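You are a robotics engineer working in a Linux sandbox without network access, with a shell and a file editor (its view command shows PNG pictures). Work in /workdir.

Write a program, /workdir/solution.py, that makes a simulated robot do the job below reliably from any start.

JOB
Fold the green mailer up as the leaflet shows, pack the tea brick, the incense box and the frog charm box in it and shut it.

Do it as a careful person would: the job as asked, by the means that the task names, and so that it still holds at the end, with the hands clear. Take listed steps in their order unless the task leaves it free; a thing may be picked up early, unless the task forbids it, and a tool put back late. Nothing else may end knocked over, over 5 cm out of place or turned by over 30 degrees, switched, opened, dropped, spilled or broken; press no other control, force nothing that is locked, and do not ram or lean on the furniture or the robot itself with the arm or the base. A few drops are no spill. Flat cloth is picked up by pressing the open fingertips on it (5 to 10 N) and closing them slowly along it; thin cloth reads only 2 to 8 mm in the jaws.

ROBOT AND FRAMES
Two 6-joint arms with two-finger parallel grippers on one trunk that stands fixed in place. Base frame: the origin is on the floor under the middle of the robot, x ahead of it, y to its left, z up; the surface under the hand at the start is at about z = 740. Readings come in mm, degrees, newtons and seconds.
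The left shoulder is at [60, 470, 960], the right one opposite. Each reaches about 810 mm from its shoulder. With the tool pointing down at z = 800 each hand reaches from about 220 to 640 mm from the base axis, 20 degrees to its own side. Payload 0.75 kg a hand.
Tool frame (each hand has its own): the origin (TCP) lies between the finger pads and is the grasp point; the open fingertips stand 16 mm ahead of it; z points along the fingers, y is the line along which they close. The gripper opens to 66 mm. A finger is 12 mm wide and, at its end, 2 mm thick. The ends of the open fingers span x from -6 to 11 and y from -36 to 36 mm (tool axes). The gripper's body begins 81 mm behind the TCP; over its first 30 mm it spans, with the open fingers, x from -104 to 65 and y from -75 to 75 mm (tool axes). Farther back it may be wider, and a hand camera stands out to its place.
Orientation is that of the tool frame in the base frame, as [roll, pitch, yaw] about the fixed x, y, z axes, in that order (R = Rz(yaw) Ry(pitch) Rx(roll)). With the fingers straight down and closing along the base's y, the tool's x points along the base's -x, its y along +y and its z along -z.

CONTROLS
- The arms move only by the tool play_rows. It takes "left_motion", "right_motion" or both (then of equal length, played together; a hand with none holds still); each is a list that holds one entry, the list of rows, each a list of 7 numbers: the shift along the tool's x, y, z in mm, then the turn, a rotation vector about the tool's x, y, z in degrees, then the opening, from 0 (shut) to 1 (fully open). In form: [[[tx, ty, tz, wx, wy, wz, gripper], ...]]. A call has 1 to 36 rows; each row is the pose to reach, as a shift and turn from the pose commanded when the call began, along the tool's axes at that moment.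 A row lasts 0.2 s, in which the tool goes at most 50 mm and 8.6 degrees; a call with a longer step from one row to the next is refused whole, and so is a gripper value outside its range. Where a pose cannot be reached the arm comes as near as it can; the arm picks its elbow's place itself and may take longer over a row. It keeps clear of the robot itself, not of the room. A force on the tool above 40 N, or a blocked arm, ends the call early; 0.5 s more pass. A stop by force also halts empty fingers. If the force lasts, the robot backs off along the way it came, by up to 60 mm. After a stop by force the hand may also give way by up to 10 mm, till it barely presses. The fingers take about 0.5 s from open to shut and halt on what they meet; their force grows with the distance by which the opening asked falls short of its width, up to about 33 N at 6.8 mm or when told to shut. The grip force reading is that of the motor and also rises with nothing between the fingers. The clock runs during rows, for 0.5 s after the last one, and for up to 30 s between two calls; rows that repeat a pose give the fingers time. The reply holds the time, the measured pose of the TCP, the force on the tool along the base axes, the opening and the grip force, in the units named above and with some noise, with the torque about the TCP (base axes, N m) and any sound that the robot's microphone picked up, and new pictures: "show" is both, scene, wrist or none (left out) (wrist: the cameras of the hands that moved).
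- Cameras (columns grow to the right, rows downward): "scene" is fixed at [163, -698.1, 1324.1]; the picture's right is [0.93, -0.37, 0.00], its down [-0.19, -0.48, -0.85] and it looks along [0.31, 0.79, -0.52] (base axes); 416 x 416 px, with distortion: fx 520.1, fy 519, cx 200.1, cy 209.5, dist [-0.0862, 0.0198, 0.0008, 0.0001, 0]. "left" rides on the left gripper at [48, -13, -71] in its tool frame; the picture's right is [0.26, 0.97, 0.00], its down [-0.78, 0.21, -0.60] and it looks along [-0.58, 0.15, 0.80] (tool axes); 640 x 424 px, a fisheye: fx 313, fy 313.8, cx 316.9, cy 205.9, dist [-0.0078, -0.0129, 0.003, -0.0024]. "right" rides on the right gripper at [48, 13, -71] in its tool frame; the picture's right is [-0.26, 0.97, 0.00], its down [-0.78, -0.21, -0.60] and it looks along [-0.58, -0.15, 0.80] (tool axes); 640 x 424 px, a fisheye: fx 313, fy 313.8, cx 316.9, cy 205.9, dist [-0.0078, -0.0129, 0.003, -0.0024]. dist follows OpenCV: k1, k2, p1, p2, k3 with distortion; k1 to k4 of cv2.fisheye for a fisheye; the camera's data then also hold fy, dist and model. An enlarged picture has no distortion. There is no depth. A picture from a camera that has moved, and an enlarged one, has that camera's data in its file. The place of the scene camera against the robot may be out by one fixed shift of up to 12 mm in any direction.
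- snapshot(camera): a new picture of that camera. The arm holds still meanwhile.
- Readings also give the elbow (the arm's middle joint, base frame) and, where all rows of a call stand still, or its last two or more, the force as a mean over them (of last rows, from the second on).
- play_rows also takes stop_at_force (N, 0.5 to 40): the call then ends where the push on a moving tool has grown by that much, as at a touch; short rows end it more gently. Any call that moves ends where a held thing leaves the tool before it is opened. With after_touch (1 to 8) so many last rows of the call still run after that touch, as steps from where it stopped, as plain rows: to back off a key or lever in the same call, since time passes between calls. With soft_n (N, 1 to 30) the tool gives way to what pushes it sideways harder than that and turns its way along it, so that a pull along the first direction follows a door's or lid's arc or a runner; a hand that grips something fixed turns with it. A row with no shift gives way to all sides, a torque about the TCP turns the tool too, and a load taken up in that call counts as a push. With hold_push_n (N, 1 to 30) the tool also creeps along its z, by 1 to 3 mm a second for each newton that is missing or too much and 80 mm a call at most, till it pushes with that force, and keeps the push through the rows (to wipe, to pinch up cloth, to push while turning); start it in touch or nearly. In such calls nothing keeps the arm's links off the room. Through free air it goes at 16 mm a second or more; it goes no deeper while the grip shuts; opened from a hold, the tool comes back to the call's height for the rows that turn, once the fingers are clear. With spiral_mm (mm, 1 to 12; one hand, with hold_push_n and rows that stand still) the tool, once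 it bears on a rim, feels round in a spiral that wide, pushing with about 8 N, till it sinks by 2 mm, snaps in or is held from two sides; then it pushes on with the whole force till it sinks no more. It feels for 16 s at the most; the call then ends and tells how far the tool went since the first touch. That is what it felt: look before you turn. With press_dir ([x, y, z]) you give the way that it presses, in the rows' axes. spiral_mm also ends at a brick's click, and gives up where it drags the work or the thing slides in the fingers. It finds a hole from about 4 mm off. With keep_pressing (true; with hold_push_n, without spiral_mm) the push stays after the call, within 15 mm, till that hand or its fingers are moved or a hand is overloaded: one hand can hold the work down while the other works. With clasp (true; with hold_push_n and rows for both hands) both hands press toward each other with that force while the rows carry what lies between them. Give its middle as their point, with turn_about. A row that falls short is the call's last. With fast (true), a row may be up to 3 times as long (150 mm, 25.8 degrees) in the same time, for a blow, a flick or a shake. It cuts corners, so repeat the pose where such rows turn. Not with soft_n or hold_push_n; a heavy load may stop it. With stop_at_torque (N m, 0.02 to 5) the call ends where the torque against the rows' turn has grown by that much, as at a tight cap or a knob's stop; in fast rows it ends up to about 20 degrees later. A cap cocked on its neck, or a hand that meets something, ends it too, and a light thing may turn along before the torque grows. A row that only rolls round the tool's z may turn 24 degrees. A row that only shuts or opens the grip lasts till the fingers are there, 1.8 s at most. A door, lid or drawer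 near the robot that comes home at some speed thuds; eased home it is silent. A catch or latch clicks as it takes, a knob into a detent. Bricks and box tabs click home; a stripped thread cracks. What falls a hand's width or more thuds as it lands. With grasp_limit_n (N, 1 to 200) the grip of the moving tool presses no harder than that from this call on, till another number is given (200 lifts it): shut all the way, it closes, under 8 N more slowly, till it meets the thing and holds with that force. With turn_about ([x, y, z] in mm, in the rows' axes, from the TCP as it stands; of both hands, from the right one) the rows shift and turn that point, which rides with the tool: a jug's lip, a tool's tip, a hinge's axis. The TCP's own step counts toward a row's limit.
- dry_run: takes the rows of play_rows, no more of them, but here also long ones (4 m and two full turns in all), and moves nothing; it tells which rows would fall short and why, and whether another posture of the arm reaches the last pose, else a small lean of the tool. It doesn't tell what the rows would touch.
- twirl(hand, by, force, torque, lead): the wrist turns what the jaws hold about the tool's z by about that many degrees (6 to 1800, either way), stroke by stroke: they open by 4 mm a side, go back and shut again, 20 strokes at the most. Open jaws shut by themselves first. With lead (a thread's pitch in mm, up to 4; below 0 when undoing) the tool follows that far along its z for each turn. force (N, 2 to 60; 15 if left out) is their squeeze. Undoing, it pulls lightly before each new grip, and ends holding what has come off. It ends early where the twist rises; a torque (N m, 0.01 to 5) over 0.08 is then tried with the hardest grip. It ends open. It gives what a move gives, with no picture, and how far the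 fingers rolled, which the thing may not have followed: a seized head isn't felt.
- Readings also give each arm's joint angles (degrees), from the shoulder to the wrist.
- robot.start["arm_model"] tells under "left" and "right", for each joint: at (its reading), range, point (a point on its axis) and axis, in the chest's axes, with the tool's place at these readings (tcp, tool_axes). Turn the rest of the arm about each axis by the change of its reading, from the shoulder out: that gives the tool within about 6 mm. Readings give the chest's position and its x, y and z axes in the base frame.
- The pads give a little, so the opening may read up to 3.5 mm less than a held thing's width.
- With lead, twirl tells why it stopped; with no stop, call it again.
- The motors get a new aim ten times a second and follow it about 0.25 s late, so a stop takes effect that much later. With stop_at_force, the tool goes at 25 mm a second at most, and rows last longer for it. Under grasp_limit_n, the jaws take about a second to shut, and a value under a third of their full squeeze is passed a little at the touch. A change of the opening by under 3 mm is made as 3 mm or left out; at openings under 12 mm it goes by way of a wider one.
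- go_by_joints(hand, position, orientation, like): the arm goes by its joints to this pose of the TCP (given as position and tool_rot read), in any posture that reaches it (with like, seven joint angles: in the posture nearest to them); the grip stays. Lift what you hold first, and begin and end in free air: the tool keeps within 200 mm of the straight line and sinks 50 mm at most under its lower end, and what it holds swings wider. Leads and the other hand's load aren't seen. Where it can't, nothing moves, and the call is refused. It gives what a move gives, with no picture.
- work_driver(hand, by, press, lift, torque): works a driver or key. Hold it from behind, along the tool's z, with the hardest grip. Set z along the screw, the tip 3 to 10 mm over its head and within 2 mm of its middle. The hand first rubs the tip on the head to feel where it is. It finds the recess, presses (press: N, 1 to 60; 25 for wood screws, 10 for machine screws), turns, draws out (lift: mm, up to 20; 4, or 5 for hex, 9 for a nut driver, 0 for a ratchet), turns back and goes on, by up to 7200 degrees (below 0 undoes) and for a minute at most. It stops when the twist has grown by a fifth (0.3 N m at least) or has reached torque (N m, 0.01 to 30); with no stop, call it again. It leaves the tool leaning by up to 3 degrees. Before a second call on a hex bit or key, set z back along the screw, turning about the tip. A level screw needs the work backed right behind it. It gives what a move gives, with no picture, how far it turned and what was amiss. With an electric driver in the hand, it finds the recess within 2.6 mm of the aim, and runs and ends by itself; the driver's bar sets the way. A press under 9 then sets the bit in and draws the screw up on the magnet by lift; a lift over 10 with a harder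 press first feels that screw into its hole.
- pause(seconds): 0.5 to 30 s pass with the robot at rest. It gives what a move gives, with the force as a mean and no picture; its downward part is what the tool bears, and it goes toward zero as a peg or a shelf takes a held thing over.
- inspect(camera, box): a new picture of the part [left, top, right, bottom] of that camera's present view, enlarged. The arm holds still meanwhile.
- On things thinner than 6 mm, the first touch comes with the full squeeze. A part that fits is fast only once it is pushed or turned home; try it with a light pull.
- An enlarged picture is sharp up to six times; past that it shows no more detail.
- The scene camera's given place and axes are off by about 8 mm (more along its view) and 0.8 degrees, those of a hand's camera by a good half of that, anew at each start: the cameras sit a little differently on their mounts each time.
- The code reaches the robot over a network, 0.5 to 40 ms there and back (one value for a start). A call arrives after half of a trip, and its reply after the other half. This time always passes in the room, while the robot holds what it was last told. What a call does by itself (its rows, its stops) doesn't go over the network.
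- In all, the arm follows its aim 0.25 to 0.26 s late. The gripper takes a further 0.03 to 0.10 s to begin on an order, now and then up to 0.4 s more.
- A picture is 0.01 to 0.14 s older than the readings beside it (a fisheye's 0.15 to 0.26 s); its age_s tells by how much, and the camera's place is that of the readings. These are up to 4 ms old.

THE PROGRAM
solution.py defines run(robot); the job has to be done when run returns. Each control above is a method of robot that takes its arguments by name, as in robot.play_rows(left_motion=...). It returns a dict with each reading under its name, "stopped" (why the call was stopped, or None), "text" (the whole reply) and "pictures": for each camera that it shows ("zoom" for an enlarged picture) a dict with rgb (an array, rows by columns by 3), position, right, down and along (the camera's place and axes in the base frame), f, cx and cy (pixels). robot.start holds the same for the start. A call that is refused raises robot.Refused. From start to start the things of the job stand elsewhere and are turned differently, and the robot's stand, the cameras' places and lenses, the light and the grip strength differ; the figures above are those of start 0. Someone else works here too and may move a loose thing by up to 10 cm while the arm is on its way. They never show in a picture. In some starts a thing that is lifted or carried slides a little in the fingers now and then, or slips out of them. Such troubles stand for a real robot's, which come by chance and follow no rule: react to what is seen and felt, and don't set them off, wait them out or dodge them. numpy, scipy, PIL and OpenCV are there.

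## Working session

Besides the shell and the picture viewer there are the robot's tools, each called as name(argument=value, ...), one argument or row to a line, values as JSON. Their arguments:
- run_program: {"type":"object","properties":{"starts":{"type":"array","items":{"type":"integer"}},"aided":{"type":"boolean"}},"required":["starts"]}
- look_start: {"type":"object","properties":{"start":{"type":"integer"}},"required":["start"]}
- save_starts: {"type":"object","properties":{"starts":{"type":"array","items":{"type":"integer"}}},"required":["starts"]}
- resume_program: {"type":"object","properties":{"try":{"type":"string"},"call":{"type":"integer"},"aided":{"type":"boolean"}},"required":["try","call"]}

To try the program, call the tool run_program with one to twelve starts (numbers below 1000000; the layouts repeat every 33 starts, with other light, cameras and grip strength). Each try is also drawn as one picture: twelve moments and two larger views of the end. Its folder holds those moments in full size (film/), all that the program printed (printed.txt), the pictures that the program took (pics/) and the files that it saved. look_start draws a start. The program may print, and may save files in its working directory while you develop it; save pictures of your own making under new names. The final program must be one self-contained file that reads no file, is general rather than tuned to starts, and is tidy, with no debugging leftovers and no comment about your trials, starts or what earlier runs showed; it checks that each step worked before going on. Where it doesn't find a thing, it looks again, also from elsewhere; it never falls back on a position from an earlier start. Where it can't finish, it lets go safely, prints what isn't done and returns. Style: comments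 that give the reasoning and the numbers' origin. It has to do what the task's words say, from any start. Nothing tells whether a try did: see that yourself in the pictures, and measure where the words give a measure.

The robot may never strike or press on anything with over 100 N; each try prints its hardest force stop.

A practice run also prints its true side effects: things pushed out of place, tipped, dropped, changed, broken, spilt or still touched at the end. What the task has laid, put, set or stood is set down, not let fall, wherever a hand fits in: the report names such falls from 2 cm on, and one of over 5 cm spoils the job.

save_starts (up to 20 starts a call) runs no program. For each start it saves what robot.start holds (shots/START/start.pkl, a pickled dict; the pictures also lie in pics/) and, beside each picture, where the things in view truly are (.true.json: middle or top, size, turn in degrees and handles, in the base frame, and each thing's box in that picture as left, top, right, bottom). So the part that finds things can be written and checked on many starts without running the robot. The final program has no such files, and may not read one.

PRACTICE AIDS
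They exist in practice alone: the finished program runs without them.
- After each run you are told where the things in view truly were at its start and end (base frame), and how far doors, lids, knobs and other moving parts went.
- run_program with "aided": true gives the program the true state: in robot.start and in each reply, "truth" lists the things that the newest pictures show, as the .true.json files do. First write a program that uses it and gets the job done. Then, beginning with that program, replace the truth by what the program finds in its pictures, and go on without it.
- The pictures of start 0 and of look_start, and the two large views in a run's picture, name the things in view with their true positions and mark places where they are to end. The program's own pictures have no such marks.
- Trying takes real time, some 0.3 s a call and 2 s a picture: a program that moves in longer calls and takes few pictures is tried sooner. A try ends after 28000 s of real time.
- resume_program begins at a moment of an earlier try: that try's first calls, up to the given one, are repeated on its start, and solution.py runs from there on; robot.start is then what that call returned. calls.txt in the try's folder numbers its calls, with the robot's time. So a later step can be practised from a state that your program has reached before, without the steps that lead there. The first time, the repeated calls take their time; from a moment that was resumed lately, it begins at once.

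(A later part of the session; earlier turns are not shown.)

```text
truly, parts that move: green mailer right inner wall turns from 90 (shut) to 0 (open) degrees: -0 at the start, -0 to 111.6 on the way, 90.5 at the end; green mailer right wall top turns from 90 (shut) to 0 (open) degrees: -0 at the start, -0.2 to 106.5 on the way, 88.9 at the end; green mailer right outer wall turns from 90 (shut) to 0 (open) degrees: -0 at the start, -0 to 90.4 on the way, 89.6 at the end; green mailer left outer wall turns from 90 (shut) to 0 (open) degrees: -0 at the start, -0 to 90.5 on the way, 89.6 at the end; green mailer left front ear turns from 90 (shut) to 0 (open) degrees: -0 at the start, -27.7 to 172 on the way, 89.4 at the end; green mailer right front ear turns from 90 (shut) to 0 (open) degrees: -0 at the start, -27.7 to 172 on the way, 89.4 at the end; green mailer front wall turns from 90 (shut) to 0 (open) degrees: 0 at the start, 0 to 148.7 on the way, 89.2 at the end; green mailer left wall top turns from 90 (shut) to 0 (open) degrees: -0 at the start, -0.9 to 115.7 on the way, 94.9 at the end
The mailer is folded, packed and shut.

start 119: the program ran to its end; ended at 2132 s after 707 calls; force stops 0; side effects: none; picture: runs/124_start119/film.png
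truly, at the start (base frame, mm): green mailer middle [243.0, -48.0, 741.0], turned -82.0 degrees; tea brick middle [483.0, 245.0, 748.0], turned -84.0 degrees; green mailer inside top [247.0, -48.0, 743.0], turned -82.0 degrees; incense box middle [467.0, -272.0, 748.0], turned -176.0 degrees; frog charm box middle [383.0, -267.0, 748.0], turned 99.0 degrees; green mailer left back ear middle [311.0, 69.0, 741.0], turned to 0.0 degrees (shut 90.0, open 0.0); green mailer left lid wing middle [394.0, 75.0, 741.0], turned to 0.0 degrees (shut 90.0, open 0.0); green mailer left outer wall middle [227.0, 73.0, 741.0], turned to -0.0 degrees (shut 90.0, open 0.0); green mailer back wall middle [327.0, -37.0, 741.0], turned to -0.0 degrees (shut 90.0, open 0.0); green mailer left wall top middle [222.0, 109.0, 741.0], turned to -0.0 degrees (shut 90.0, open 0.0); green mailer right back ear middle [339.0, -143.0, 741.0], turned to 0.0 degrees (shut 90.0, open 0.0); green mailer lid middle [408.0, -26.0, 741.0], turned to -0.0 degrees (shut 90.0, open 0.0); green mailer right inner wall middle [269.0, -241.0, 741.0], turned to -0.0 degrees (shut 90.0, open 0.0); green mailer right wall top middle [264.0, -206.0, 741.0], turned to -0.0 degrees (shut 90.0, open 0.0); green mailer left inner wall middle [217.0, 145.0, 741.0], turned to -0.0 degrees (shut 90.0, open 0.0); green mailer right lid wing middle [421.0, -127.0, 741.0], turned to 0.0 degrees (shut 90.0, open 0.0)
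truly, at the end (base frame, mm): green mailer left wall top middle [399.0, 99.0, 808.0], turned to 94.8 degrees (shut 90.0, open 0.0); green mailer right wall top middle [400.0, -72.0, 808.0], turned to 94.8 degrees (shut 90.0, open 0.0); green mailer left outer wall middle [399.0, 102.0, 775.0], turned to 89.6 degrees (shut 90.0, open 0.0); green mailer left lid wing middle [401.0, 90.0, 782.0], turned to 92.1 degrees (shut 90.0, open 0.0); green mailer left inner wall middle [399.0, 95.0, 775.0], turned to 84.5 degrees (shut 90.0, open 0.0); green mailer right outer wall middle [400.0, -75.0, 775.0], turned to 89.6 degrees (shut 90.0, open 0.0); green mailer right lid wing middle [402.0, -63.0, 782.0], turned to 90.5 degrees (shut 90.0, open 0.0); green mailer right inner wall middle [400.0, -68.0, 775.0], turned to 84.6 degrees (shut 90.0, open 0.0); green mailer lid middle [400.0, 14.0, 806.0], turned to 91.5 degrees (shut 90.0, open 0.0); green mailer front wall middle [348.0, 13.0, 775.0], turned to 89.2 degrees (shut 90.0, open 0.0); green mailer tuck flap middle [351.0, 13.0, 774.0], turned to 88.1 degrees (shut 90.0, open 0.0); green mailer back wall middle [449.0, 14.0, 775.0], turned to 91.1 degrees (shut 90.0, open 0.0); small teal cup middle [400.0, -450.0, 759.0], turned -90.0 degrees; small yellow cup middle [310.0, -450.0, 759.0], turned -90.0 degrees; small white cup middle [490.0, -450.0, 759.0], turned -90.0 degrees; stepped side middle [425.0, -540.0, 811.0], turned -90.0 degrees
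truly, parts that move: green mailer left back ear turns from 90 (shut) to 0 (open) degrees: 0 at the start, -32.9 to 169.8 on the way, 89.5 at the end; green mailer left lid wing turns from 90 (shut) to 0 (open) degrees: 0 at the start, 0 to 167.2 on the way, 92.1 at the end; green mailer left outer wall turns from 90 (shut) to 0 (open) degrees: -0 at the start, -0 to 90.5 on the way, 89.6 at the end; green mailer back wall turns from 90 (shut) to 0 (open) degrees: -0 at the start, -0 to 150.2 on the way, 91.1 at the end; green mailer left wall top turns from 90 (shut) to 0 (open) degrees: -0 at the start, -0.4 to 108.4 on the way, 94.8 at the end; green mailer right back ear turns from 90 (shut) to 0 (open) degrees: 0 at the start, -32.9 to 171.8 on the way, 89.5 at the end; green mailer lid turns from 90 (shut) to 0 (open) degrees: -0 at the start, -2.8 to 91.5 on the way, 91.5 at the end; green mailer right inner wall turns from 90 (shut) to 0 (open) degrees: -0 at the start, -0 to 114.1 on the way, 84.6 at the end
The mailer is folded, packed and shut.

start 120: the program ran to its end; ended at 2076 s after 695 calls; force stops 0; side effects: none; picture: runs/124_start120/film.png
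truly, at the start (base frame, mm): green mailer middle [312.0, 101.0, 741.0], turned -119.0 degrees; tea brick middle [530.0, 280.0, 748.0], turned 147.0 degrees; green mailer inside top [315.0, 99.0, 743.0], turned -119.0 degrees; incense box middle [390.0, -233.0, 748.0], turned -118.0 degrees; frog charm box middle [506.0, -216.0, 748.0], turned -59.0 degrees; green mailer left outer wall middle [370.0, 208.0, 741.0], turned to -0.0 degrees (shut 90.0, open 0.0); green mailer left wall top middle [388.0, 241.0, 741.0], turned to -0.0 degrees (shut 90.0, open 0.0); green mailer left back ear middle [436.0, 156.0, 741.0], turned to 0.0 degrees (shut 90.0, open 0.0); green mailer left inner wall middle [405.0, 272.0, 741.0], turned to -0.0 degrees (shut 90.0, open 0.0); green mailer left front ear middle [291.0, 235.0, 741.0], turned to -0.0 degrees (shut 90.0, open 0.0); green mailer back wall middle [385.0, 61.0, 741.0], turned to -0.0 degrees (shut 90.0, open 0.0); green mailer right back ear middle [332.0, -32.0, 741.0], turned to 0.0 degrees (shut 90.0, open 0.0); green mailer front wall middle [238.0, 142.0, 741.0], turned to 0.0 degrees (shut 90.0, open 0.0); green mailer right lid wing middle [408.0, -67.0, 741.0], turned to 0.0 degrees (shut 90.0, open 0.0); green mailer left lid wing middle [506.0, 111.0, 741.0], turned to 0.0 degrees (shut 90.0, open 0.0); green mailer right wall top middle [235.0, -38.0, 741.0], turned to -0.0 degrees (shut 90.0, open 0.0)
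truly, at the end (base frame, mm): green mailer left wall top middle [389.0, 88.0, 808.0], turned to 93.8 degrees (shut 90.0, open 0.0); green mailer right wall top middle [390.0, -82.0, 808.0], turned to 94.8 degrees (shut 90.0, open 0.0); green mailer left outer wall middle [389.0, 92.0, 775.0], turned to 89.6 degrees (shut 90.0, open 0.0); green mailer right outer wall middle [390.0, -86.0, 775.0], turned to 89.6 degrees (shut 90.0, open 0.0); green mailer left lid wing middle [391.0, 80.0, 782.0], turned to 89.9 degrees (shut 90.0, open 0.0); green mailer right lid wing middle [392.0, -73.0, 782.0], turned to 91.6 degrees (shut 90.0, open 0.0); green mailer left inner wall middle [389.0, 84.0, 775.0], turned to 85.6 degrees (shut 90.0, open 0.0); green mailer right inner wall middle [390.0, -78.0, 775.0], turned to 84.6 degrees (shut 90.0, open 0.0); green mailer lid middle [390.0, 3.0, 806.0], turned to 91.5 degrees (shut 90.0, open 0.0); green mailer front wall middle [339.0, 3.0, 775.0], turned to 89.2 degrees (shut 90.0, open 0.0); green mailer tuck flap middle [342.0, 3.0, 774.0], turned to 88.1 degrees (shut 90.0, open 0.0); green mailer back wall middle [439.0, 3.0, 775.0], turned to 91.1 degrees (shut 90.0, open 0.0); small yellow cup middle [310.0, -450.0, 759.0], turned -90.0 degrees; small teal cup middle [400.0, -450.0, 759.0], turned -90.0 degrees; small white cup middle [490.0, -450.0, 759.0], turned -90.0 degrees; stepped side middle [425.0, -540.0, 811.0], turned -90.0 degrees
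truly, parts that move: green mailer left outer wall turns from 90 (shut) to 0 (open) degrees: -0 at the start, -0.1 to 90.5 on the way, 89.6 at the end; green mailer left wall top turns from 90 (shut) to 0 (open) degrees: -0 at the start, -0.4 to 95.1 on the way, 93.8 at the end; green mailer left back ear turns from 90 (shut) to 0 (open) degrees: 0 at the start, -33.4 to 172 on the way, 89.5 at the end; green mailer left inner wall turns from 90 (shut) to 0 (open) degrees: -0 at the start, -0 to 112.4 on the way, 85.6 at the end; green mailer left front ear turns from 90 (shut) to 0 (open) degrees: -0 at the start, -29 to 172 on the way, 89.4 at the end; green mailer back wall turns from 90 (shut) to 0 (open) degrees: -0 at the start, -0 to 150.4 on the way, 91.1 at the end; green mailer right back ear turns from 90 (shut) to 0 (open) degrees: 0 at the start, -33.4 to 172 on the way, 89.5 at the end; green mailer front wall turns from 90 (shut) to 0 (open) degrees: 0 at the start, 0 to 149.4 on the way, 89.2 at the end
The mailer is folded, packed and shut.

start 121: the program ran to its end; ended at 1999 s after 666 calls; force stops 0; side effects: none; picture: runs/124_start121/film.png
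truly, at the start (base frame, mm): green mailer middle [340.0, 6.0, 741.0], turned -85.0 degrees; tea brick middle [444.0, 275.0, 748.0], turned 142.0 degrees; green mailer inside top [344.0, 7.0, 743.0], turned -85.0 degrees; incense box middle [358.0, -316.0, 748.0], turned 128.0 degrees; frog charm box middle [476.0, -252.0, 748.0], turned 73.0 degrees; green mailer left outer wall middle [329.0, 128.0, 741.0], turned to -0.0 degrees (shut 90.0, open 0.0); green mailer left wall top middle [326.0, 164.0, 741.0], turned to -0.0 degrees (shut 90.0, open 0.0); green mailer left inner wall middle [323.0, 200.0, 741.0], turned to -0.0 degrees (shut 90.0, open 0.0); green mailer left front ear middle [248.0, 106.0, 741.0], turned to -0.0 degrees (shut 90.0, open 0.0); green mailer left back ear middle [413.0, 120.0, 741.0], turned to 0.0 degrees (shut 90.0, open 0.0); green mailer right wall top middle [354.0, -152.0, 741.0], turned to -0.0 degrees (shut 90.0, open 0.0); green mailer right outer wall middle [351.0, -115.0, 741.0], turned to -0.0 degrees (shut 90.0, open 0.0); green mailer right inner wall middle [358.0, -188.0, 741.0], turned to -0.0 degrees (shut 90.0, open 0.0); green mailer front wall middle [257.0, -1.0, 741.0], turned to 0.0 degrees (shut 90.0, open 0.0); green mailer back wall middle [424.0, 14.0, 741.0], turned to -0.0 degrees (shut 90.0, open 0.0); green mailer right front ear middle [268.0, -108.0, 741.0], turned to -0.0 degrees (shut 90.0, open 0.0)
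truly, at the end (base frame, mm): green mailer right wall top middle [401.0, -77.0, 808.0], turned to 94.7 degrees (shut 90.0, open 0.0); green mailer left wall top middle [413.0, 93.0, 808.0], turned to 94.2 degrees (shut 90.0, open 0.0); green mailer right outer wall middle [401.0, -80.0, 775.0], turned to 89.6 degrees (shut 90.0, open 0.0); green mailer right lid wing middle [403.0, -69.0, 782.0], turned to 90.8 degrees (shut 90.0, open 0.0); green mailer left outer wall middle [414.0, 96.0, 775.0], turned to 89.6 degrees (shut 90.0, open 0.0); green mailer right inner wall middle [401.0, -73.0, 775.0], turned to 84.6 degrees (shut 90.0, open 0.0); green mailer left lid wing middle [415.0, 83.0, 782.0], turned to 93.1 degrees (shut 90.0, open 0.0); green mailer left inner wall middle [413.0, 89.0, 775.0], turned to 85.1 degrees (shut 90.0, open 0.0); green mailer lid middle [407.0, 8.0, 806.0], turned to 91.5 degrees (shut 90.0, open 0.0); green mailer front wall middle [356.0, 12.0, 775.0], turned to 89.2 degrees (shut 90.0, open 0.0); green mailer back wall middle [457.0, 4.0, 775.0], turned to 91.1 degrees (shut 90.0, open 0.0); small yellow cup middle [360.0, -500.0, 759.0], turned -90.0 degrees; white mug lid middle [345.0, 490.0, 755.0], turned -90.0 degrees; small teal cup middle [450.0, -500.0, 759.0], turned -90.0 degrees; small white cup middle [540.0, -500.0, 759.0], turned -90.0 degrees; clear cover middle [490.0, 565.0, 796.0], turned -90.0 degrees
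truly, parts that move: green mailer left outer wall turns from 90 (shut) to 0 (open) degrees: -0 at the start, -0 to 90.4 on the way, 89.6 at the end; green mailer left wall top turns from 90 (shut) to 0 (open) degrees: -0 at the start, -0.5 to 106.6 on the way, 94.2 at the end; green mailer left inner wall turns from 90 (shut) to 0 (open) degrees: -0 at the start, -0 to 99.7 on the way, 85.1 at the end; green mailer left front ear turns from 90 (shut) to 0 (open) degrees: -0 at the start, -31.7 to 170.9 on the way, 89.5 at the end; green mailer left back ear turns from 90 (shut) to 0 (open) degrees: 0 at the start, -28.2 to 172 on the way, 89.5 at the end; green mailer right wall top turns from 90 (shut) to 0 (open) degrees: -0 at the start, -0.4 to 104.5 on the way, 94.7 at the end; green mailer right outer wall turns from 90 (shut) to 0 (open) degrees: -0 at the start, -0.1 to 90.4 on the way, 89.6 at the end; green mailer right inner wall turns from 90 (shut) to 0 (open) degrees: -0 at the start, -0 to 112.4 on the way, 84.6 at the end
The mailer is folded, packed and shut.

start 122: the program ran to its end; ended at 2203 s after 746 calls; force stops 1, the hardest at 54 N; side effects: none; picture: runs/124_start122/film.png
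truly, at the start (base frame, mm): green mailer middle [365.0, 117.0, 741.0], turned -81.0 degrees; tea brick middle [466.0, 354.0, 748.0], turned -22.0 degrees; green mailer inside top [369.0, 118.0, 743.0], turned -81.0 degrees; incense box middle [575.0, -132.0, 748.0], turned 123.0 degrees; frog charm box middle [525.0, -42.0, 748.0], turned -141.0 degrees; green mailer left back ear middle [430.0, 236.0, 741.0], turned to 0.0 degrees (shut 90.0, open 0.0); green mailer left outer wall middle [347.0, 238.0, 741.0], turned to -0.0 degrees (shut 90.0, open 0.0); green mailer left wall top middle [341.0, 274.0, 741.0], turned to -0.0 degrees (shut 90.0, open 0.0); green mailer left inner wall middle [336.0, 310.0, 741.0], turned to -0.0 degrees (shut 90.0, open 0.0); green mailer left lid wing middle [514.0, 243.0, 741.0], turned to 0.0 degrees (shut 90.0, open 0.0); green mailer back wall middle [448.0, 130.0, 741.0], turned to -0.0 degrees (shut 90.0, open 0.0); green mailer left front ear middle [267.0, 211.0, 741.0], turned to -0.0 degrees (shut 90.0, open 0.0); green mailer lid middle [529.0, 142.0, 741.0], turned to -0.0 degrees (shut 90.0, open 0.0); green mailer front wall middle [282.0, 105.0, 741.0], turned to 0.0 degrees (shut 90.0, open 0.0); green mailer right inner wall middle [394.0, -75.0, 741.0], turned to -0.0 degrees (shut 90.0, open 0.0); green mailer right wall top middle [389.0, -40.0, 741.0], turned to -0.0 degrees (shut 90.0, open 0.0)
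truly, at the end (base frame, mm): green mailer left wall top middle [396.0, 77.0, 808.0], turned to 93.8 degrees (shut 90.0, open 0.0); green mailer right wall top middle [387.0, -93.0, 808.0], turned to 94.3 degrees (shut 90.0, open 0.0); green mailer left outer wall middle [396.0, 81.0, 775.0], turned to 89.6 degrees (shut 90.0, open 0.0); green mailer left lid wing middle [397.0, 68.0, 782.0], turned to 91.1 degrees (shut 90.0, open 0.0); green mailer left inner wall middle [396.0, 73.0, 775.0], turned to 85.5 degrees (shut 90.0, open 0.0); green mailer right outer wall middle [387.0, -96.0, 775.0], turned to 89.6 degrees (shut 90.0, open 0.0); green mailer right lid wing middle [389.0, -84.0, 782.0], turned to 91.5 degrees (shut 90.0, open 0.0); green mailer right inner wall middle [387.0, -89.0, 775.0], turned to 85.1 degrees (shut 90.0, open 0.0); small yellow cup middle [360.0, -350.0, 759.0], turned -90.0 degrees; small teal cup middle [441.0, -366.0, 759.0], turned -85.0 degrees; green mailer lid middle [392.0, -8.0, 806.0], turned to 91.5 degrees (shut 90.0, open 0.0); green mailer front wall middle [341.0, -5.0, 775.0], turned to 89.2 degrees (shut 90.0, open 0.0); green mailer tuck flap middle [344.0, -5.0, 774.0], turned to 88.1 degrees (shut 90.0, open 0.0); green mailer back wall middle [441.0, -11.0, 775.0], turned to 91.1 degrees (shut 90.0, open 0.0); small white cup middle [540.0, -350.0, 759.0], turned -90.0 degrees; stepped side middle [475.0, -440.0, 811.0], turned -90.0 degrees
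truly, parts that move: green mailer left back ear turns from 90 (shut) to 0 (open) degrees: 0 at the start, -31.2 to 169.7 on the way, 89.5 at the end; green mailer left outer wall turns from 90 (shut) to 0 (open) degrees: -0 at the start, -0 to 90.5 on the way, 89.6 at the end; green mailer left wall top turns from 90 (shut) to 0 (open) degrees: -0 at the start, -0.2 to 103.2 on the way, 93.8 at the end; green mailer left inner wall turns from 90 (shut) to 0 (open) degrees: -0 at the start, -0 to 111 on the way, 85.5 at the end; green mailer left lid wing turns from 90 (shut) to 0 (open) degrees: 0 at the start, 0 to 170.3 on the way, 91.1 at the end; green mailer back wall turns from 90 (shut) to 0 (open) degrees: -0 at the start, -0 to 149.9 on the way, 91.1 at the end; green mailer left front ear turns from 90 (shut) to 0 (open) degrees: -0 at the start, -25.5 to 172 on the way, 89.4 at the end; green mailer lid turns from 90 (shut) to 0 (open) degrees: -0 at the start, -1.5 to 91.5 on the way, 91.5 at the end
A setback in packing the incense box: a move was cut short: stopped in row 9 (right hand): the force on the tool passed its limit at 54 N (the readings are from after the stop); the commanded pose is now the measured one.
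The mailer is folded, packed and shut.

start 123: the program ran to its end; ended at 2089 s after 707 calls; force stops 0; side effects: none; picture: runs/124_start123/film.png
truly, at the start (base frame, mm): green mailer middle [339.0, 6.0, 741.0], turned -117.0 degrees; tea brick middle [572.0, 203.0, 748.0], turned -3.0 degrees; green mailer inside top [343.0, 5.0, 743.0], turned -117.0 degrees; incense box middle [509.0, -306.0, 748.0], turned 166.0 degrees; frog charm box middle [409.0, -312.0, 748.0], turned -116.0 degrees; green mailer right lid wing middle [441.0, -159.0, 741.0], turned to 0.0 degrees (shut 90.0, open 0.0); green mailer right back ear middle [364.0, -126.0, 741.0], turned to 0.0 degrees (shut 90.0, open 0.0); green mailer lid middle [488.0, -68.0, 741.0], turned to -0.0 degrees (shut 90.0, open 0.0); green mailer tuck flap middle [558.0, -104.0, 741.0], turned to -0.0 degrees (shut 90.0, open 0.0); green mailer right inner wall middle [251.0, -168.0, 741.0], turned to -0.0 degrees (shut 90.0, open 0.0); green mailer right wall top middle [267.0, -135.0, 741.0], turned to -0.0 degrees (shut 90.0, open 0.0); green mailer front wall middle [264.0, 44.0, 741.0], turned to 0.0 degrees (shut 90.0, open 0.0); green mailer right outer wall middle [284.0, -103.0, 741.0], turned to -0.0 degrees (shut 90.0, open 0.0); green mailer left front ear middle [313.0, 139.0, 741.0], turned to -0.0 degrees (shut 90.0, open 0.0); green mailer back wall middle [414.0, -31.0, 741.0], turned to -0.0 degrees (shut 90.0, open 0.0); green mailer right front ear middle [217.0, -52.0, 741.0], turned to -0.0 degrees (shut 90.0, open 0.0)
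truly, at the end (base frame, mm): green mailer right wall top middle [394.0, -87.0, 809.0], turned to 87.5 degrees (shut 90.0, open 0.0); green mailer left wall top middle [394.0, 83.0, 808.0], turned to 90.4 degrees (shut 90.0, open 0.0); green mailer right outer wall middle [394.0, -91.0, 775.0], turned to 89.6 degrees (shut 90.0, open 0.0); green mailer right lid wing middle [396.0, -78.0, 782.0], turned to 92.9 degrees (shut 90.0, open 0.0); green mailer right inner wall middle [394.0, -84.0, 776.0], turned to 91.9 degrees (shut 90.0, open 0.0); green mailer left outer wall middle [394.0, 86.0, 775.0], turned to 89.6 degrees (shut 90.0, open 0.0); green mailer left lid wing middle [396.0, 74.0, 782.0], turned to 92.9 degrees (shut 90.0, open 0.0); green mailer left inner wall middle [394.0, 79.0, 776.0], turned to 88.9 degrees (shut 90.0, open 0.0); green mailer lid middle [394.0, -2.0, 806.0], turned to 91.5 degrees (shut 90.0, open 0.0); green mailer front wall middle [343.0, -2.0, 775.0], turned to 89.2 degrees (shut 90.0, open 0.0); green mailer tuck flap middle [346.0, -2.0, 774.0], turned to 88.1 degrees (shut 90.0, open 0.0); green mailer back wall middle [444.0, -2.0, 775.0], turned to 91.1 degrees (shut 90.0, open 0.0); white mug lid middle [345.0, 490.0, 755.0], turned -90.0 degrees; small yellow cup middle [360.0, -500.0, 759.0], turned -90.0 degrees; small teal cup middle [450.0, -500.0, 759.0], turned -90.0 degrees; small white cup middle [540.0, -500.0, 759.0], turned -90.0 degrees
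truly, parts that move: green mailer right lid wing turns from 90 (shut) to 0 (open) degrees: 0 at the start, 0 to 169 on the way, 92.9 at the end; green mailer right back ear turns from 90 (shut) to 0 (open) degrees: 0 at the start, -28.4 to 170.2 on the way, 89.5 at the end; green mailer lid turns from 90 (shut) to 0 (open) degrees: -0 at the start, -2 to 91.5 on the way, 91.5 at the end; green mailer tuck flap turns from 90 (shut) to 0 (open) degrees: -0 at the start, -18.9 to 129 on the way, 88.1 at the end; green mailer right inner wall turns from 90 (shut) to 0 (open) degrees: -0 at the start, -0 to 110.3 on the way, 91.9 at the end; green mailer right wall top turns from 90 (shut) to 0 (open) degrees: -0 at the start, -0.1 to 99 on the way, 87.5 at the end; green mailer front wall turns from 90 (shut) to 0 (open) degrees: 0 at the start, 0 to 147.8 on the way, 89.2 at the end; green mailer right outer wall turns from 90 (shut) to 0 (open) degrees: -0 at the start, -0 to 90.4 on the way, 89.6 at the end
The mailer is folded, packed and shut.

start 124: the program ran to its end; ended at 2021 s after 677 calls; force stops 0; side effects: none; picture: runs/124_start124/film.png
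truly, at the start (base frame, mm): green mailer middle [298.0, 32.0, 741.0], turned -69.0 degrees; tea brick middle [406.0, 322.0, 748.0], turned -40.0 degrees; green mailer inside top [302.0, 33.0, 743.0], turned -69.0 degrees; incense box middle [542.0, -233.0, 748.0], turned 124.0 degrees; frog charm box middle [325.0, -260.0, 748.0], turned 68.0 degrees; green mailer right wall top middle [355.0, -116.0, 741.0], turned to -0.0 degrees (shut 90.0, open 0.0); green mailer right inner wall middle [368.0, -150.0, 741.0], turned to -0.0 degrees (shut 90.0, open 0.0); green mailer right outer wall middle [342.0, -82.0, 741.0], turned to -0.0 degrees (shut 90.0, open 0.0); green mailer right front ear middle [260.0, -98.0, 741.0], turned to -0.0 degrees (shut 90.0, open 0.0); green mailer left back ear middle [336.0, 161.0, 741.0], turned to 0.0 degrees (shut 90.0, open 0.0); green mailer right back ear middle [414.0, -38.0, 741.0], turned to 0.0 degrees (shut 90.0, open 0.0); green mailer left outer wall middle [254.0, 145.0, 741.0], turned to -0.0 degrees (shut 90.0, open 0.0); green mailer left wall top middle [240.0, 180.0, 741.0], turned to -0.0 degrees (shut 90.0, open 0.0); green mailer left lid wing middle [416.0, 186.0, 741.0], turned to 0.0 degrees (shut 90.0, open 0.0); green mailer back wall middle [376.0, 62.0, 741.0], turned to -0.0 degrees (shut 90.0, open 0.0); green mailer left inner wall middle [227.0, 213.0, 741.0], turned to -0.0 degrees (shut 90.0, open 0.0)
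truly, at the end (base frame, mm): green mailer left wall top middle [397.0, 86.0, 808.0], turned to 94.8 degrees (shut 90.0, open 0.0); green mailer right wall top middle [396.0, -85.0, 808.0], turned to 94.8 degrees (shut 90.0, open 0.0); green mailer left outer wall middle [398.0, 89.0, 775.0], turned to 89.6 degrees (shut 90.0, open 0.0); green mailer left lid wing middle [399.0, 76.0, 782.0], turned to 93.3 degrees (shut 90.0, open 0.0); green mailer left inner wall middle [397.0, 82.0, 775.0], turned to 84.6 degrees (shut 90.0, open 0.0); green mailer right outer wall middle [396.0, -88.0, 775.0], turned to 89.6 degrees (shut 90.0, open 0.0); green mailer right lid wing middle [398.0, -74.0, 782.0], turned to 94.7 degrees (shut 90.0, open 0.0); green mailer right inner wall middle [396.0, -81.0, 775.0], turned to 84.5 degrees (shut 90.0, open 0.0); green mailer lid middle [397.0, 1.0, 806.0], turned to 91.5 degrees (shut 90.0, open 0.0); green mailer front wall middle [346.0, 1.0, 775.0], turned to 89.2 degrees (shut 90.0, open 0.0); green mailer tuck flap middle [349.0, 1.0, 774.0], turned to 88.1 degrees (shut 90.0, open 0.0); green mailer back wall middle [447.0, 0.0, 775.0], turned to 91.1 degrees (shut 90.0, open 0.0); white mug lid middle [295.0, 490.0, 755.0], turned -90.0 degrees; small teal cup middle [400.0, -500.0, 759.0], turned -90.0 degrees; small yellow cup middle [310.0, -500.0, 759.0], turned -90.0 degrees; small white cup middle [490.0, -500.0, 759.0], turned -90.0 degrees
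truly, parts that move: green mailer right wall top turns from 90 (shut) to 0 (open) degrees: -0 at the start, -0.6 to 103.5 on the way, 94.8 at the end; green mailer right inner wall turns from 90 (shut) to 0 (open) degrees: -0 at the start, -0 to 112.8 on the way, 84.5 at the end; green mailer right outer wall turns from 90 (shut) to 0 (open) degrees: -0 at the start, -1 to 90.4 on the way, 89.6 at the end; green mailer right front ear turns from 90 (shut) to 0 (open) degrees: -0 at the start, -27.3 to 172 on the way, 89.4 at the end; green mailer left back ear turns from 90 (shut) to 0 (open) degrees: 0 at the start, -33.7 to 172 on the way, 89.5 at the end; green mailer right back ear turns from 90 (shut) to 0 (open) degrees: 0 at the start, -33.7 to 170.5 on the way, 89.5 at the end; green mailer left outer wall turns from 90 (shut) to 0 (open) degrees: -0 at the start, -0 to 90.4 on the way, 89.6 at the end; green mailer left wall top turns from 90 (shut) to 0 (open) degrees: -0 at the start, -0.4 to 112.2 on the way, 94.8 at the end
The mailer is folded, packed and shut.

start 125: the program ran to its end; ended at 1968 s after 663 calls; force stops 0; side effects: none; picture: runs/124_start125/film.png
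truly, at the start (base frame, mm): green mailer middle [270.0, -117.0, 741.0], turned -104.0 degrees; tea brick middle [521.0, 165.0, 748.0], turned -107.0 degrees; green mailer inside top [274.0, -118.0, 743.0], turned -104.0 degrees; incense box middle [504.0, -309.0, 748.0], turned 30.0 degrees; frog charm box middle [329.0, -368.0, 748.0], turned 126.0 degrees; green mailer left outer wall middle [298.0, 1.0, 741.0], turned to -0.0 degrees (shut 90.0, open 0.0); green mailer left wall top middle [307.0, 37.0, 741.0], turned to -0.0 degrees (shut 90.0, open 0.0); green mailer left front ear middle [214.0, 6.0, 741.0], turned to -0.0 degrees (shut 90.0, open 0.0); green mailer left back ear middle [375.0, -33.0, 741.0], turned to 0.0 degrees (shut 90.0, open 0.0); green mailer left inner wall middle [315.0, 72.0, 741.0], turned to -0.0 degrees (shut 90.0, open 0.0); green mailer front wall middle [188.0, -98.0, 741.0], turned to 0.0 degrees (shut 90.0, open 0.0); green mailer back wall middle [351.0, -137.0, 741.0], turned to -0.0 degrees (shut 90.0, open 0.0); green mailer left lid wing middle [455.0, -57.0, 741.0], turned to 0.0 degrees (shut 90.0, open 0.0); green mailer lid middle [431.0, -156.0, 741.0], turned to -0.0 degrees (shut 90.0, open 0.0); green mailer right front ear middle [164.0, -202.0, 741.0], turned to -0.0 degrees (shut 90.0, open 0.0); green mailer right outer wall middle [241.0, -236.0, 741.0], turned to -0.0 degrees (shut 90.0, open 0.0)
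truly, at the end (base frame, mm): green mailer left wall top middle [399.0, 78.0, 809.0], turned to 85.2 degrees (shut 90.0, open 0.0); green mailer right wall top middle [397.0, -93.0, 808.0], turned to 94.9 degrees (shut 90.0, open 0.0); green mailer left outer wall middle [399.0, 81.0, 775.0], turned to 89.6 degrees (shut 90.0, open 0.0); green mailer right outer wall middle [397.0, -96.0, 775.0], turned to 89.6 degrees (shut 90.0, open 0.0); green mailer left lid wing middle [401.0, 68.0, 782.0], turned to 92.4 degrees (shut 90.0, open 0.0); green mailer left inner wall middle [399.0, 74.0, 776.0], turned to 94.2 degrees (shut 90.0, open 0.0); green mailer right lid wing middle [399.0, -83.0, 782.0], turned to 92.7 degrees (shut 90.0, open 0.0); green mailer right inner wall middle [397.0, -89.0, 775.0], turned to 84.5 degrees (shut 90.0, open 0.0); green mailer lid middle [398.0, -8.0, 806.0], turned to 91.5 degrees (shut 90.0, open 0.0); green mailer front wall middle [347.0, -7.0, 775.0], turned to 89.2 degrees (shut 90.0, open 0.0); green mailer tuck flap middle [350.0, -7.0, 774.0], turned to 88.1 degrees (shut 90.0, open 0.0); green mailer back wall middle [448.0, -8.0, 775.0], turned to 91.1 degrees (shut 90.0, open 0.0); white mug lid middle [295.0, 440.0, 755.0], turned -90.0 degrees; clear cover middle [440.0, 515.0, 796.0], turned -90.0 degrees; steel infuser middle [295.0, 530.0, 760.0], turned -90.0 degrees; small teal cup middle [400.0, -550.0, 759.0], turned -90.0 degrees
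truly, parts that move: green mailer left outer wall turns from 90 (shut) to 0 (open) degrees: -0 at the start, -2.1 to 90.4 on the way, 89.6 at the end; green mailer left wall top turns from 90 (shut) to 0 (open) degrees: -0 at the start, -0.2 to 91.3 on the way, 85.2 at the end; green mailer left front ear turns from 90 (shut) to 0 (open) degrees: -0 at the start, -26.8 to 168.3 on the way, 89.4 at the end; green mailer left back ear turns from 90 (shut) to 0 (open) degrees: 0 at the start, -33 to 172 on the way, 89.5 at the end; green mailer left inner wall turns from 90 (shut) to 0 (open) degrees: -0 at the start, -0 to 110.3 on the way, 94.2 at the end; green mailer front wall turns from 90 (shut) to 0 (open) degrees: 0 at the start, 0 to 148.4 on the way, 89.2 at the end; green mailer back wall turns from 90 (shut) to 0 (open) degrees: -0 at the start, -0 to 150.3 on the way, 91.1 at the end; green mailer left lid wing turns from 90 (shut) to 0 (open) degrees: 0 at the start, 0 to 169.3 on the way, 92.4 at the end
The mailer is folded, packed and shut.

start 126: the program ran to its end; ended at 1930 s after 644 calls; force stops 0; side effects: none; picture: runs/124_start126/film.png
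truly, at the start (base frame, mm): green mailer middle [345.0, -12.0, 741.0], turned -78.0 degrees; tea brick middle [569.0, 204.0, 748.0], turned 139.0 degrees; green mailer inside top [349.0, -11.0, 743.0], turned -78.0 degrees; incense box middle [384.0, -419.0, 748.0], turned 80.0 degrees; frog charm box middle [473.0, -331.0, 748.0], turned -123.0 degrees; green mailer left outer wall middle [319.0, 107.0, 741.0], turned to -0.0 degrees (shut 90.0, open 0.0); green mailer left back ear middle [403.0, 110.0, 741.0], turned to 0.0 degrees (shut 90.0, open 0.0); green mailer back wall middle [427.0, 6.0, 741.0], turned to -0.0 degrees (shut 90.0, open 0.0); green mailer left wall top middle [311.0, 143.0, 741.0], turned to -0.0 degrees (shut 90.0, open 0.0); green mailer left front ear middle [242.0, 75.0, 741.0], turned to -0.0 degrees (shut 90.0, open 0.0); green mailer front wall middle [263.0, -30.0, 741.0], turned to 0.0 degrees (shut 90.0, open 0.0); green mailer left inner wall middle [304.0, 178.0, 741.0], turned to -0.0 degrees (shut 90.0, open 0.0); green mailer left lid wing middle [485.0, 122.0, 741.0], turned to 0.0 degrees (shut 90.0, open 0.0); green mailer lid middle [508.0, 23.0, 741.0], turned to -0.0 degrees (shut 90.0, open 0.0); green mailer right inner wall middle [387.0, -202.0, 741.0], turned to -0.0 degrees (shut 90.0, open 0.0); green mailer right back ear middle [448.0, -99.0, 741.0], turned to 0.0 degrees (shut 90.0, open 0.0)
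truly, at the end (base frame, mm): green mailer left wall top middle [388.0, 86.0, 808.0], turned to 94.7 degrees (shut 90.0, open 0.0); green mailer right wall top middle [394.0, -84.0, 808.0], turned to 94.2 degrees (shut 90.0, open 0.0); green mailer left outer wall middle [388.0, 90.0, 775.0], turned to 89.6 degrees (shut 90.0, open 0.0); green mailer left lid wing middle [390.0, 77.0, 782.0], turned to 93.5 degrees (shut 90.0, open 0.0); green mailer right outer wall middle [394.0, -87.0, 775.0], turned to 89.6 degrees (shut 90.0, open 0.0); green mailer left inner wall middle [388.0, 83.0, 775.0], turned to 84.6 degrees (shut 90.0, open 0.0); green mailer right lid wing middle [395.0, -74.0, 782.0], turned to 94.0 degrees (shut 90.0, open 0.0); green mailer right inner wall middle [393.0, -80.0, 775.0], turned to 85.2 degrees (shut 90.0, open 0.0); green mailer lid middle [391.0, 1.0, 806.0], turned to 91.5 degrees (shut 90.0, open 0.0); green mailer front wall middle [340.0, -1.0, 775.0], turned to 89.2 degrees (shut 90.0, open 0.0); green mailer tuck flap middle [343.0, 0.0, 774.0], turned to 88.1 degrees (shut 90.0, open 0.0); green mailer back wall middle [440.0, 3.0, 775.0], turned to 91.1 degrees (shut 90.0, open 0.0); white mug lid middle [345.0, 440.0, 755.0], turned -90.0 degrees; clear cover middle [490.0, 515.0, 796.0], turned -90.0 degrees; steel infuser middle [345.0, 530.0, 760.0], turned -90.0 degrees; small yellow cup middle [360.0, -550.0, 759.0], turned -90.0 degrees
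truly, parts that move: green mailer left outer wall turns from 90 (shut) to 0 (open) degrees: -0 at the start, -0 to 90.4 on the way, 89.6 at the end; green mailer left back ear turns from 90 (shut) to 0 (open) degrees: 0 at the start, -31.6 to 170.9 on the way, 89.5 at the end; green mailer back wall turns from 90 (shut) to 0 (open) degrees: -0 at the start, -0 to 149.9 on the way, 91.1 at the end; green mailer left wall top turns from 90 (shut) to 0 (open) degrees: -0 at the start, -0.4 to 109.1 on the way, 94.7 at the end; green mailer left front ear turns from 90 (shut) to 0 (open) degrees: -0 at the start, -27.6 to 172 on the way, 89.4 at the end; green mailer front wall turns from 90 (shut) to 0 (open) degrees: 0 at the start, 0 to 148.6 on the way, 89.2 at the end; green mailer left inner wall turns from 90 (shut) to 0 (open) degrees: -0 at the start, -0 to 113.7 on the way, 84.6 at the end; green mailer left lid wing turns from 90 (shut) to 0 (open) degrees: 0 at the start, 0 to 170.7 on the way, 93.5 at the end
The mailer is folded, packed and shut.

start 127: the program ran to its end; ended at 2032 s after 684 calls; force stops 0; side effects: none; picture: runs/124_start127/film.png
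truly, at the start (base frame, mm): green mailer middle [334.0, 52.0, 741.0], turned -87.0 degrees; tea brick middle [481.0, 293.0, 748.0], turned -70.0 degrees; green mailer inside top [338.0, 52.0, 743.0], turned -87.0 degrees; incense box middle [513.0, -136.0, 748.0], turned 24.0 degrees; frog charm box middle [485.0, -242.0, 748.0], turned 136.0 degrees; green mailer left back ear middle [412.0, 163.0, 741.0], turned to 0.0 degrees (shut 90.0, open 0.0); green mailer right wall top middle [341.0, -107.0, 741.0], turned to -0.0 degrees (shut 90.0, open 0.0); green mailer right outer wall middle [339.0, -70.0, 741.0], turned to -0.0 degrees (shut 90.0, open 0.0); green mailer right inner wall middle [343.0, -143.0, 741.0], turned to -0.0 degrees (shut 90.0, open 0.0); green mailer left outer wall middle [329.0, 174.0, 741.0], turned to -0.0 degrees (shut 90.0, open 0.0); green mailer left wall top middle [327.0, 211.0, 741.0], turned to -0.0 degrees (shut 90.0, open 0.0); green mailer right front ear middle [256.0, -59.0, 741.0], turned to -0.0 degrees (shut 90.0, open 0.0); green mailer right back ear middle [421.0, -51.0, 741.0], turned to 0.0 degrees (shut 90.0, open 0.0); green mailer left lid wing middle [495.0, 161.0, 741.0], turned to 0.0 degrees (shut 90.0, open 0.0); green mailer left inner wall middle [325.0, 247.0, 741.0], turned to -0.0 degrees (shut 90.0, open 0.0); green mailer back wall middle [418.0, 56.0, 741.0], turned to -0.0 degrees (shut 90.0, open 0.0)
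truly, at the end (base frame, mm): green mailer left wall top middle [394.0, 77.0, 808.0], turned to 94.8 degrees (shut 90.0, open 0.0); green mailer right wall top middle [385.0, -93.0, 808.0], turned to 92.2 degrees (shut 90.0, open 0.0); green mailer left outer wall middle [395.0, 80.0, 775.0], turned to 89.6 degrees (shut 90.0, open 0.0); green mailer left lid wing middle [396.0, 67.0, 782.0], turned to 92.9 degrees (shut 90.0, open 0.0); green mailer right outer wall middle [385.0, -97.0, 775.0], turned to 89.6 degrees (shut 90.0, open 0.0); green mailer left inner wall middle [394.0, 73.0, 775.0], turned to 84.5 degrees (shut 90.0, open 0.0); green mailer right lid wing middle [388.0, -84.0, 782.0], turned to 92.4 degrees (shut 90.0, open 0.0); green mailer right inner wall middle [385.0, -90.0, 776.0], turned to 87.1 degrees (shut 90.0, open 0.0); green mailer lid middle [390.0, -8.0, 806.0], turned to 91.5 degrees (shut 90.0, open 0.0); green mailer front wall middle [339.0, -6.0, 775.0], turned to 89.2 degrees (shut 90.0, open 0.0); green mailer tuck flap middle [342.0, -6.0, 774.0], turned to 88.1 degrees (shut 90.0, open 0.0); green mailer back wall middle [440.0, -11.0, 775.0], turned to 91.1 degrees (shut 90.0, open 0.0); small teal cup middle [400.0, -450.0, 759.0], turned -90.0 degrees; small yellow cup middle [310.0, -450.0, 759.0], turned -90.0 degrees; small white cup middle [490.0, -450.0, 759.0], turned -90.0 degrees; stepped side middle [425.0, -540.0, 811.0], turned -90.0 degrees
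truly, parts that move: green mailer left back ear turns from 90 (shut) to 0 (open) degrees: 0 at the start, -28.8 to 171.8 on the way, 89.5 at the end; green mailer right wall top turns from 90 (shut) to 0 (open) degrees: -0 at the start, -0.1 to 98.9 on the way, 92.2 at the end; green mailer right outer wall turns from 90 (shut) to 0 (open) degrees: -0 at the start, -1.1 to 90.4 on the way, 89.6 at the end; green mailer right inner wall turns from 90 (shut) to 0 (open) degrees: -0 at the start, -0 to 110.5 on the way, 87.1 at the end; green mailer left outer wall turns from 90 (shut) to 0 (open) degrees: -0 at the start, -0 to 90.4 on the way, 89.6 at the end; green mailer left wall top turns from 90 (shut) to 0 (open) degrees: -0 at the start, -0.4 to 104.4 on the way, 94.8 at the end; green mailer right front ear turns from 90 (shut) to 0 (open) degrees: -0 at the start, -28.2 to 168.2 on the way, 89.4 at the end; green mailer right back ear turns from 90 (shut) to 0 (open) degrees: 0 at the start, -28.8 to 170 on the way, 90 at the end
The mailer is folded, packed and shut.
```

```bash
cd /workdir; ls runs/124_start122; grep -n -i "stop" runs/124_start122/calls.txt | head; sed -n '1,3p' runs/124_start122/calls.txt; sed -n '560,650p' runs/124_start122/calls.txt | cut -c1-60 | paste - - - ; ls runs/124_start122/pics | grep png | tail -90 | tr '\n' ' '
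```

```text
calls.txt
film
film.png
pics
printed.txt
solution.py
1 0.8 s go_by_joints
2 1.5 s go_by_joints
3 6.2 s play_rows
560 1699.5 s snapshot	561 1699.5 s snapshot	562 1704.4 s play_rows
563 1704.4 s snapshot	564 1709.3 s play_rows	565 1713.5 s play_rows
566 1713.5 s snapshot	567 1718.0 s play_rows	568 1723.6 s play_rows
569 1723.6 s snapshot	570 1726.2 s play_rows	571 1726.2 s snapshot
572 1728.3 s play_rows	573 1728.3 s snapshot	574 1730.4 s play_rows
575 1734.2 s play_rows	576 1740.3 s play_rows	577 1740.3 s snapshot
578 1745.7 s play_rows	579 1748.0 s play_rows	580 1750.3 s play_rows
581 1752.0 s play_rows	582 1755.6 s play_rows	583 1763.4 s play_rows
584 1765.5 s play_rows	585 1773.3 s play_rows	586 1776.4 s play_rows
587 1776.5 s snapshot	588 1784.4 s play_rows	589 1785.9 s play_rows
590 1791.4 s play_rows	591 1791.4 s snapshot	592 1793.1 s play_rows
593 1793.1 s snapshot	594 1795.2 s play_rows	595 1795.2 s snapshot
596 1797.3 s play_rows	597 1801.0 s play_rows	598 1808.4 s play_rows
599 1811.0 s play_rows	600 1811.7 s go_by_joints	601 1812.4 s go_by_joints
602 1813.9 s play_rows	603 1815.5 s play_rows	604 1819.0 s play_rows
605 1821.1 s play_rows	606 1822.5 s play_rows	607 1824.6 s play_rows
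608 1825.9 s play_rows	609 1829.1 s play_rows	610 1829.1 s snapshot
611 1829.1 s snapshot	612 1834.0 s play_rows	613 1834.0 s snapshot
614 1838.6 s play_rows	615 1842.8 s play_rows	616 1842.8 s snapshot
617 1847.4 s play_rows	618 1850.2 s play_rows	619 1851.7 s go_by_joints
620 1854.3 s play_rows	621 1854.3 s snapshot	622 1856.0 s play_rows
623 1856.0 s snapshot	624 1858.0 s play_rows	625 1858.0 s snapshot
626 1860.1 s play_rows	627 1864.1 s play_rows	628 1868.0 s play_rows
629 1868.0 s snapshot	630 1873.5 s play_rows	631 1875.8 s play_rows
632 1878.1 s play_rows	633 1879.9 s play_rows	634 1883.4 s play_rows
635 1889.2 s play_rows	636 1890.6 s go_by_joints	637 1893.5 s play_rows
638 1901.4 s play_rows	639 1904.5 s play_rows	640 1904.5 s snapshot
641 1912.5 s play_rows	642 1914.0 s play_rows	643 1918.6 s play_rows
644 1920.0 s go_by_joints	645 1924.2 s play_rows	646 1924.2 s snapshot
647 1926.0 s play_rows	648 1926.0 s snapshot	649 1928.2 s play_rows
650 1928.2 s snapshot		
192_left.png 194_left.png 195_right.png 202_right.png 217_right.png 233_right.png 244_left.png 257_left.png 266_left.png 285_left.png 295_left.png 311_left.png 312_right.png 321_left.png 322_right.png 328_left.png 337_left.png 346_left.png 353_left.png 362_left.png 373_left.png 384_right.png 395_right.png 402_right.png 413_right.png 421_right.png 431_right.png 442_left.png 454_left.png 462_left.png 468_left.png 469_right.png 475_left.png 492_left.png 495_left.png 504_left.png 508_left.png 515_left.png 516_right.png 523_right.png 539_right.png 547_right.png 562_right.png 570_right.png 576_left.png 577_right.png 581_right.png 598_right.png 601_right.png 610_right.png 614_right.png 619_left.png 620_right.png 622_left.png 625_right.png 628_left.png 630_left.png 632_left.png 636_right.png 647_left.png 651_right.png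 653_right.png 655_right.png 670_left.png 671_right.png 673_left.png 676_right.png 681_right.png 683_right.png 685_right.png 689_left.png 701_left.png 707_right.png 709_right.png 711_right.png 715_left.png 727_left.png 730_left.png 731_right.png 737_left.png 754_left.png 755_right.png 762_right.png 769_right.png 776_left.png 777_right.png 784_left.png 790_left.png 809_left.png 810_right.png 
```

View /workdir/runs/124_start122/film.png

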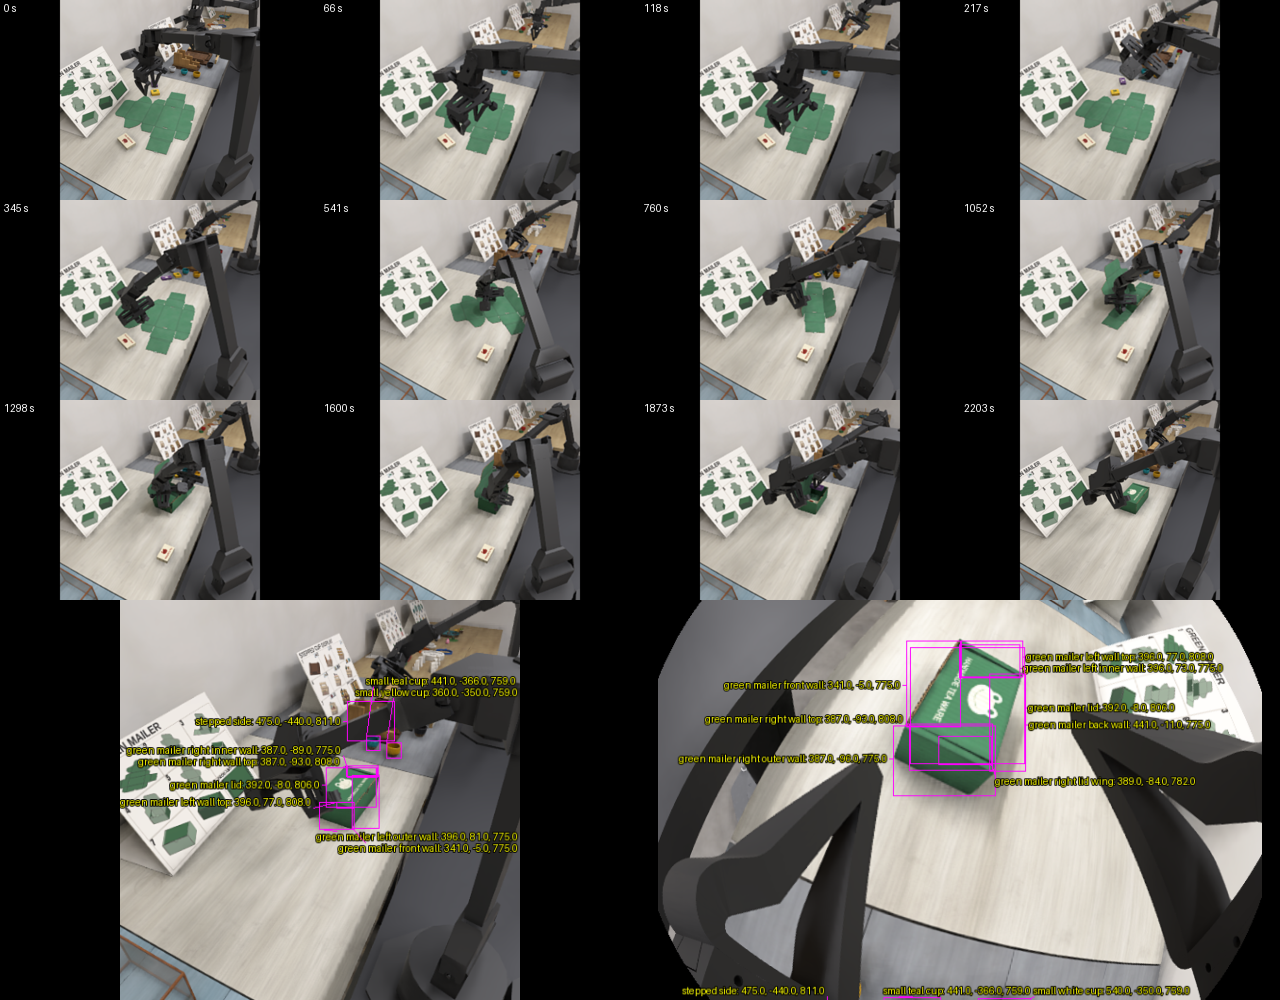

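```bash
cd /workdir; cat > dev/inside.py <<'E'
# inside.py run : sheet of the last look into each mailer (the left camera low over it)
import glob,json,sys,numpy as np
from PIL import Image,ImageDraw
ims=[]
for d in sorted(glob.glob(f'/workdir/runs/{sys.argv[1]}_start*')):
    best=None
    for f in sorted(glob.glob(d+'/pics/*_left.json'),key=lambda f:int(f.split('/')[-1].split('_')[0])):
        p=json.load(open(f))['position']
        if abs(p[1])<45 and 905<p[2]<965 and 280<p[0]<350: best=f
    im=Image.open(best[:-4]+'png').crop((160,40,480,300)); ImageDraw.Draw(im).text((4,4),d[-8:]+' '+best.split('/')[-1],fill='yellow'); ims.append(im)
o=Image.new('RGB',(1280,260*-(-len(ims)//4)))
for k,i in enumerate(ims): o.paste(i,(k%4*320,k//4*260))
o.save('/workdir/tmp/in.png')
E
python3 dev/inside.py 124; python3 -c "
from PIL import Image
a=[Image.open('runs/124_start122/pics/%s.png'%n) for n in ('625_right','653_right','676_right','681_right')]
o=Image.new('RGB',(1280,848))
for k,i in enumerate(a): o.paste(i,(k%2*640,k//2*424))
o.save('tmp/v.png')"
```

```text
Traceback (most recent call last):
  File "/workdir/dev/inside.py", line 10, in <module>
    im=Image.open(best[:-4]+'png').crop((160,40,480,300)); ImageDraw.Draw(im).text((4,4),d[-8:]+' '+best.split('/')[-1],fill='yellow'); ims.append(im)
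                  ~~~~^^^^^
TypeError: 'NoneType' object is not subscriptable
```

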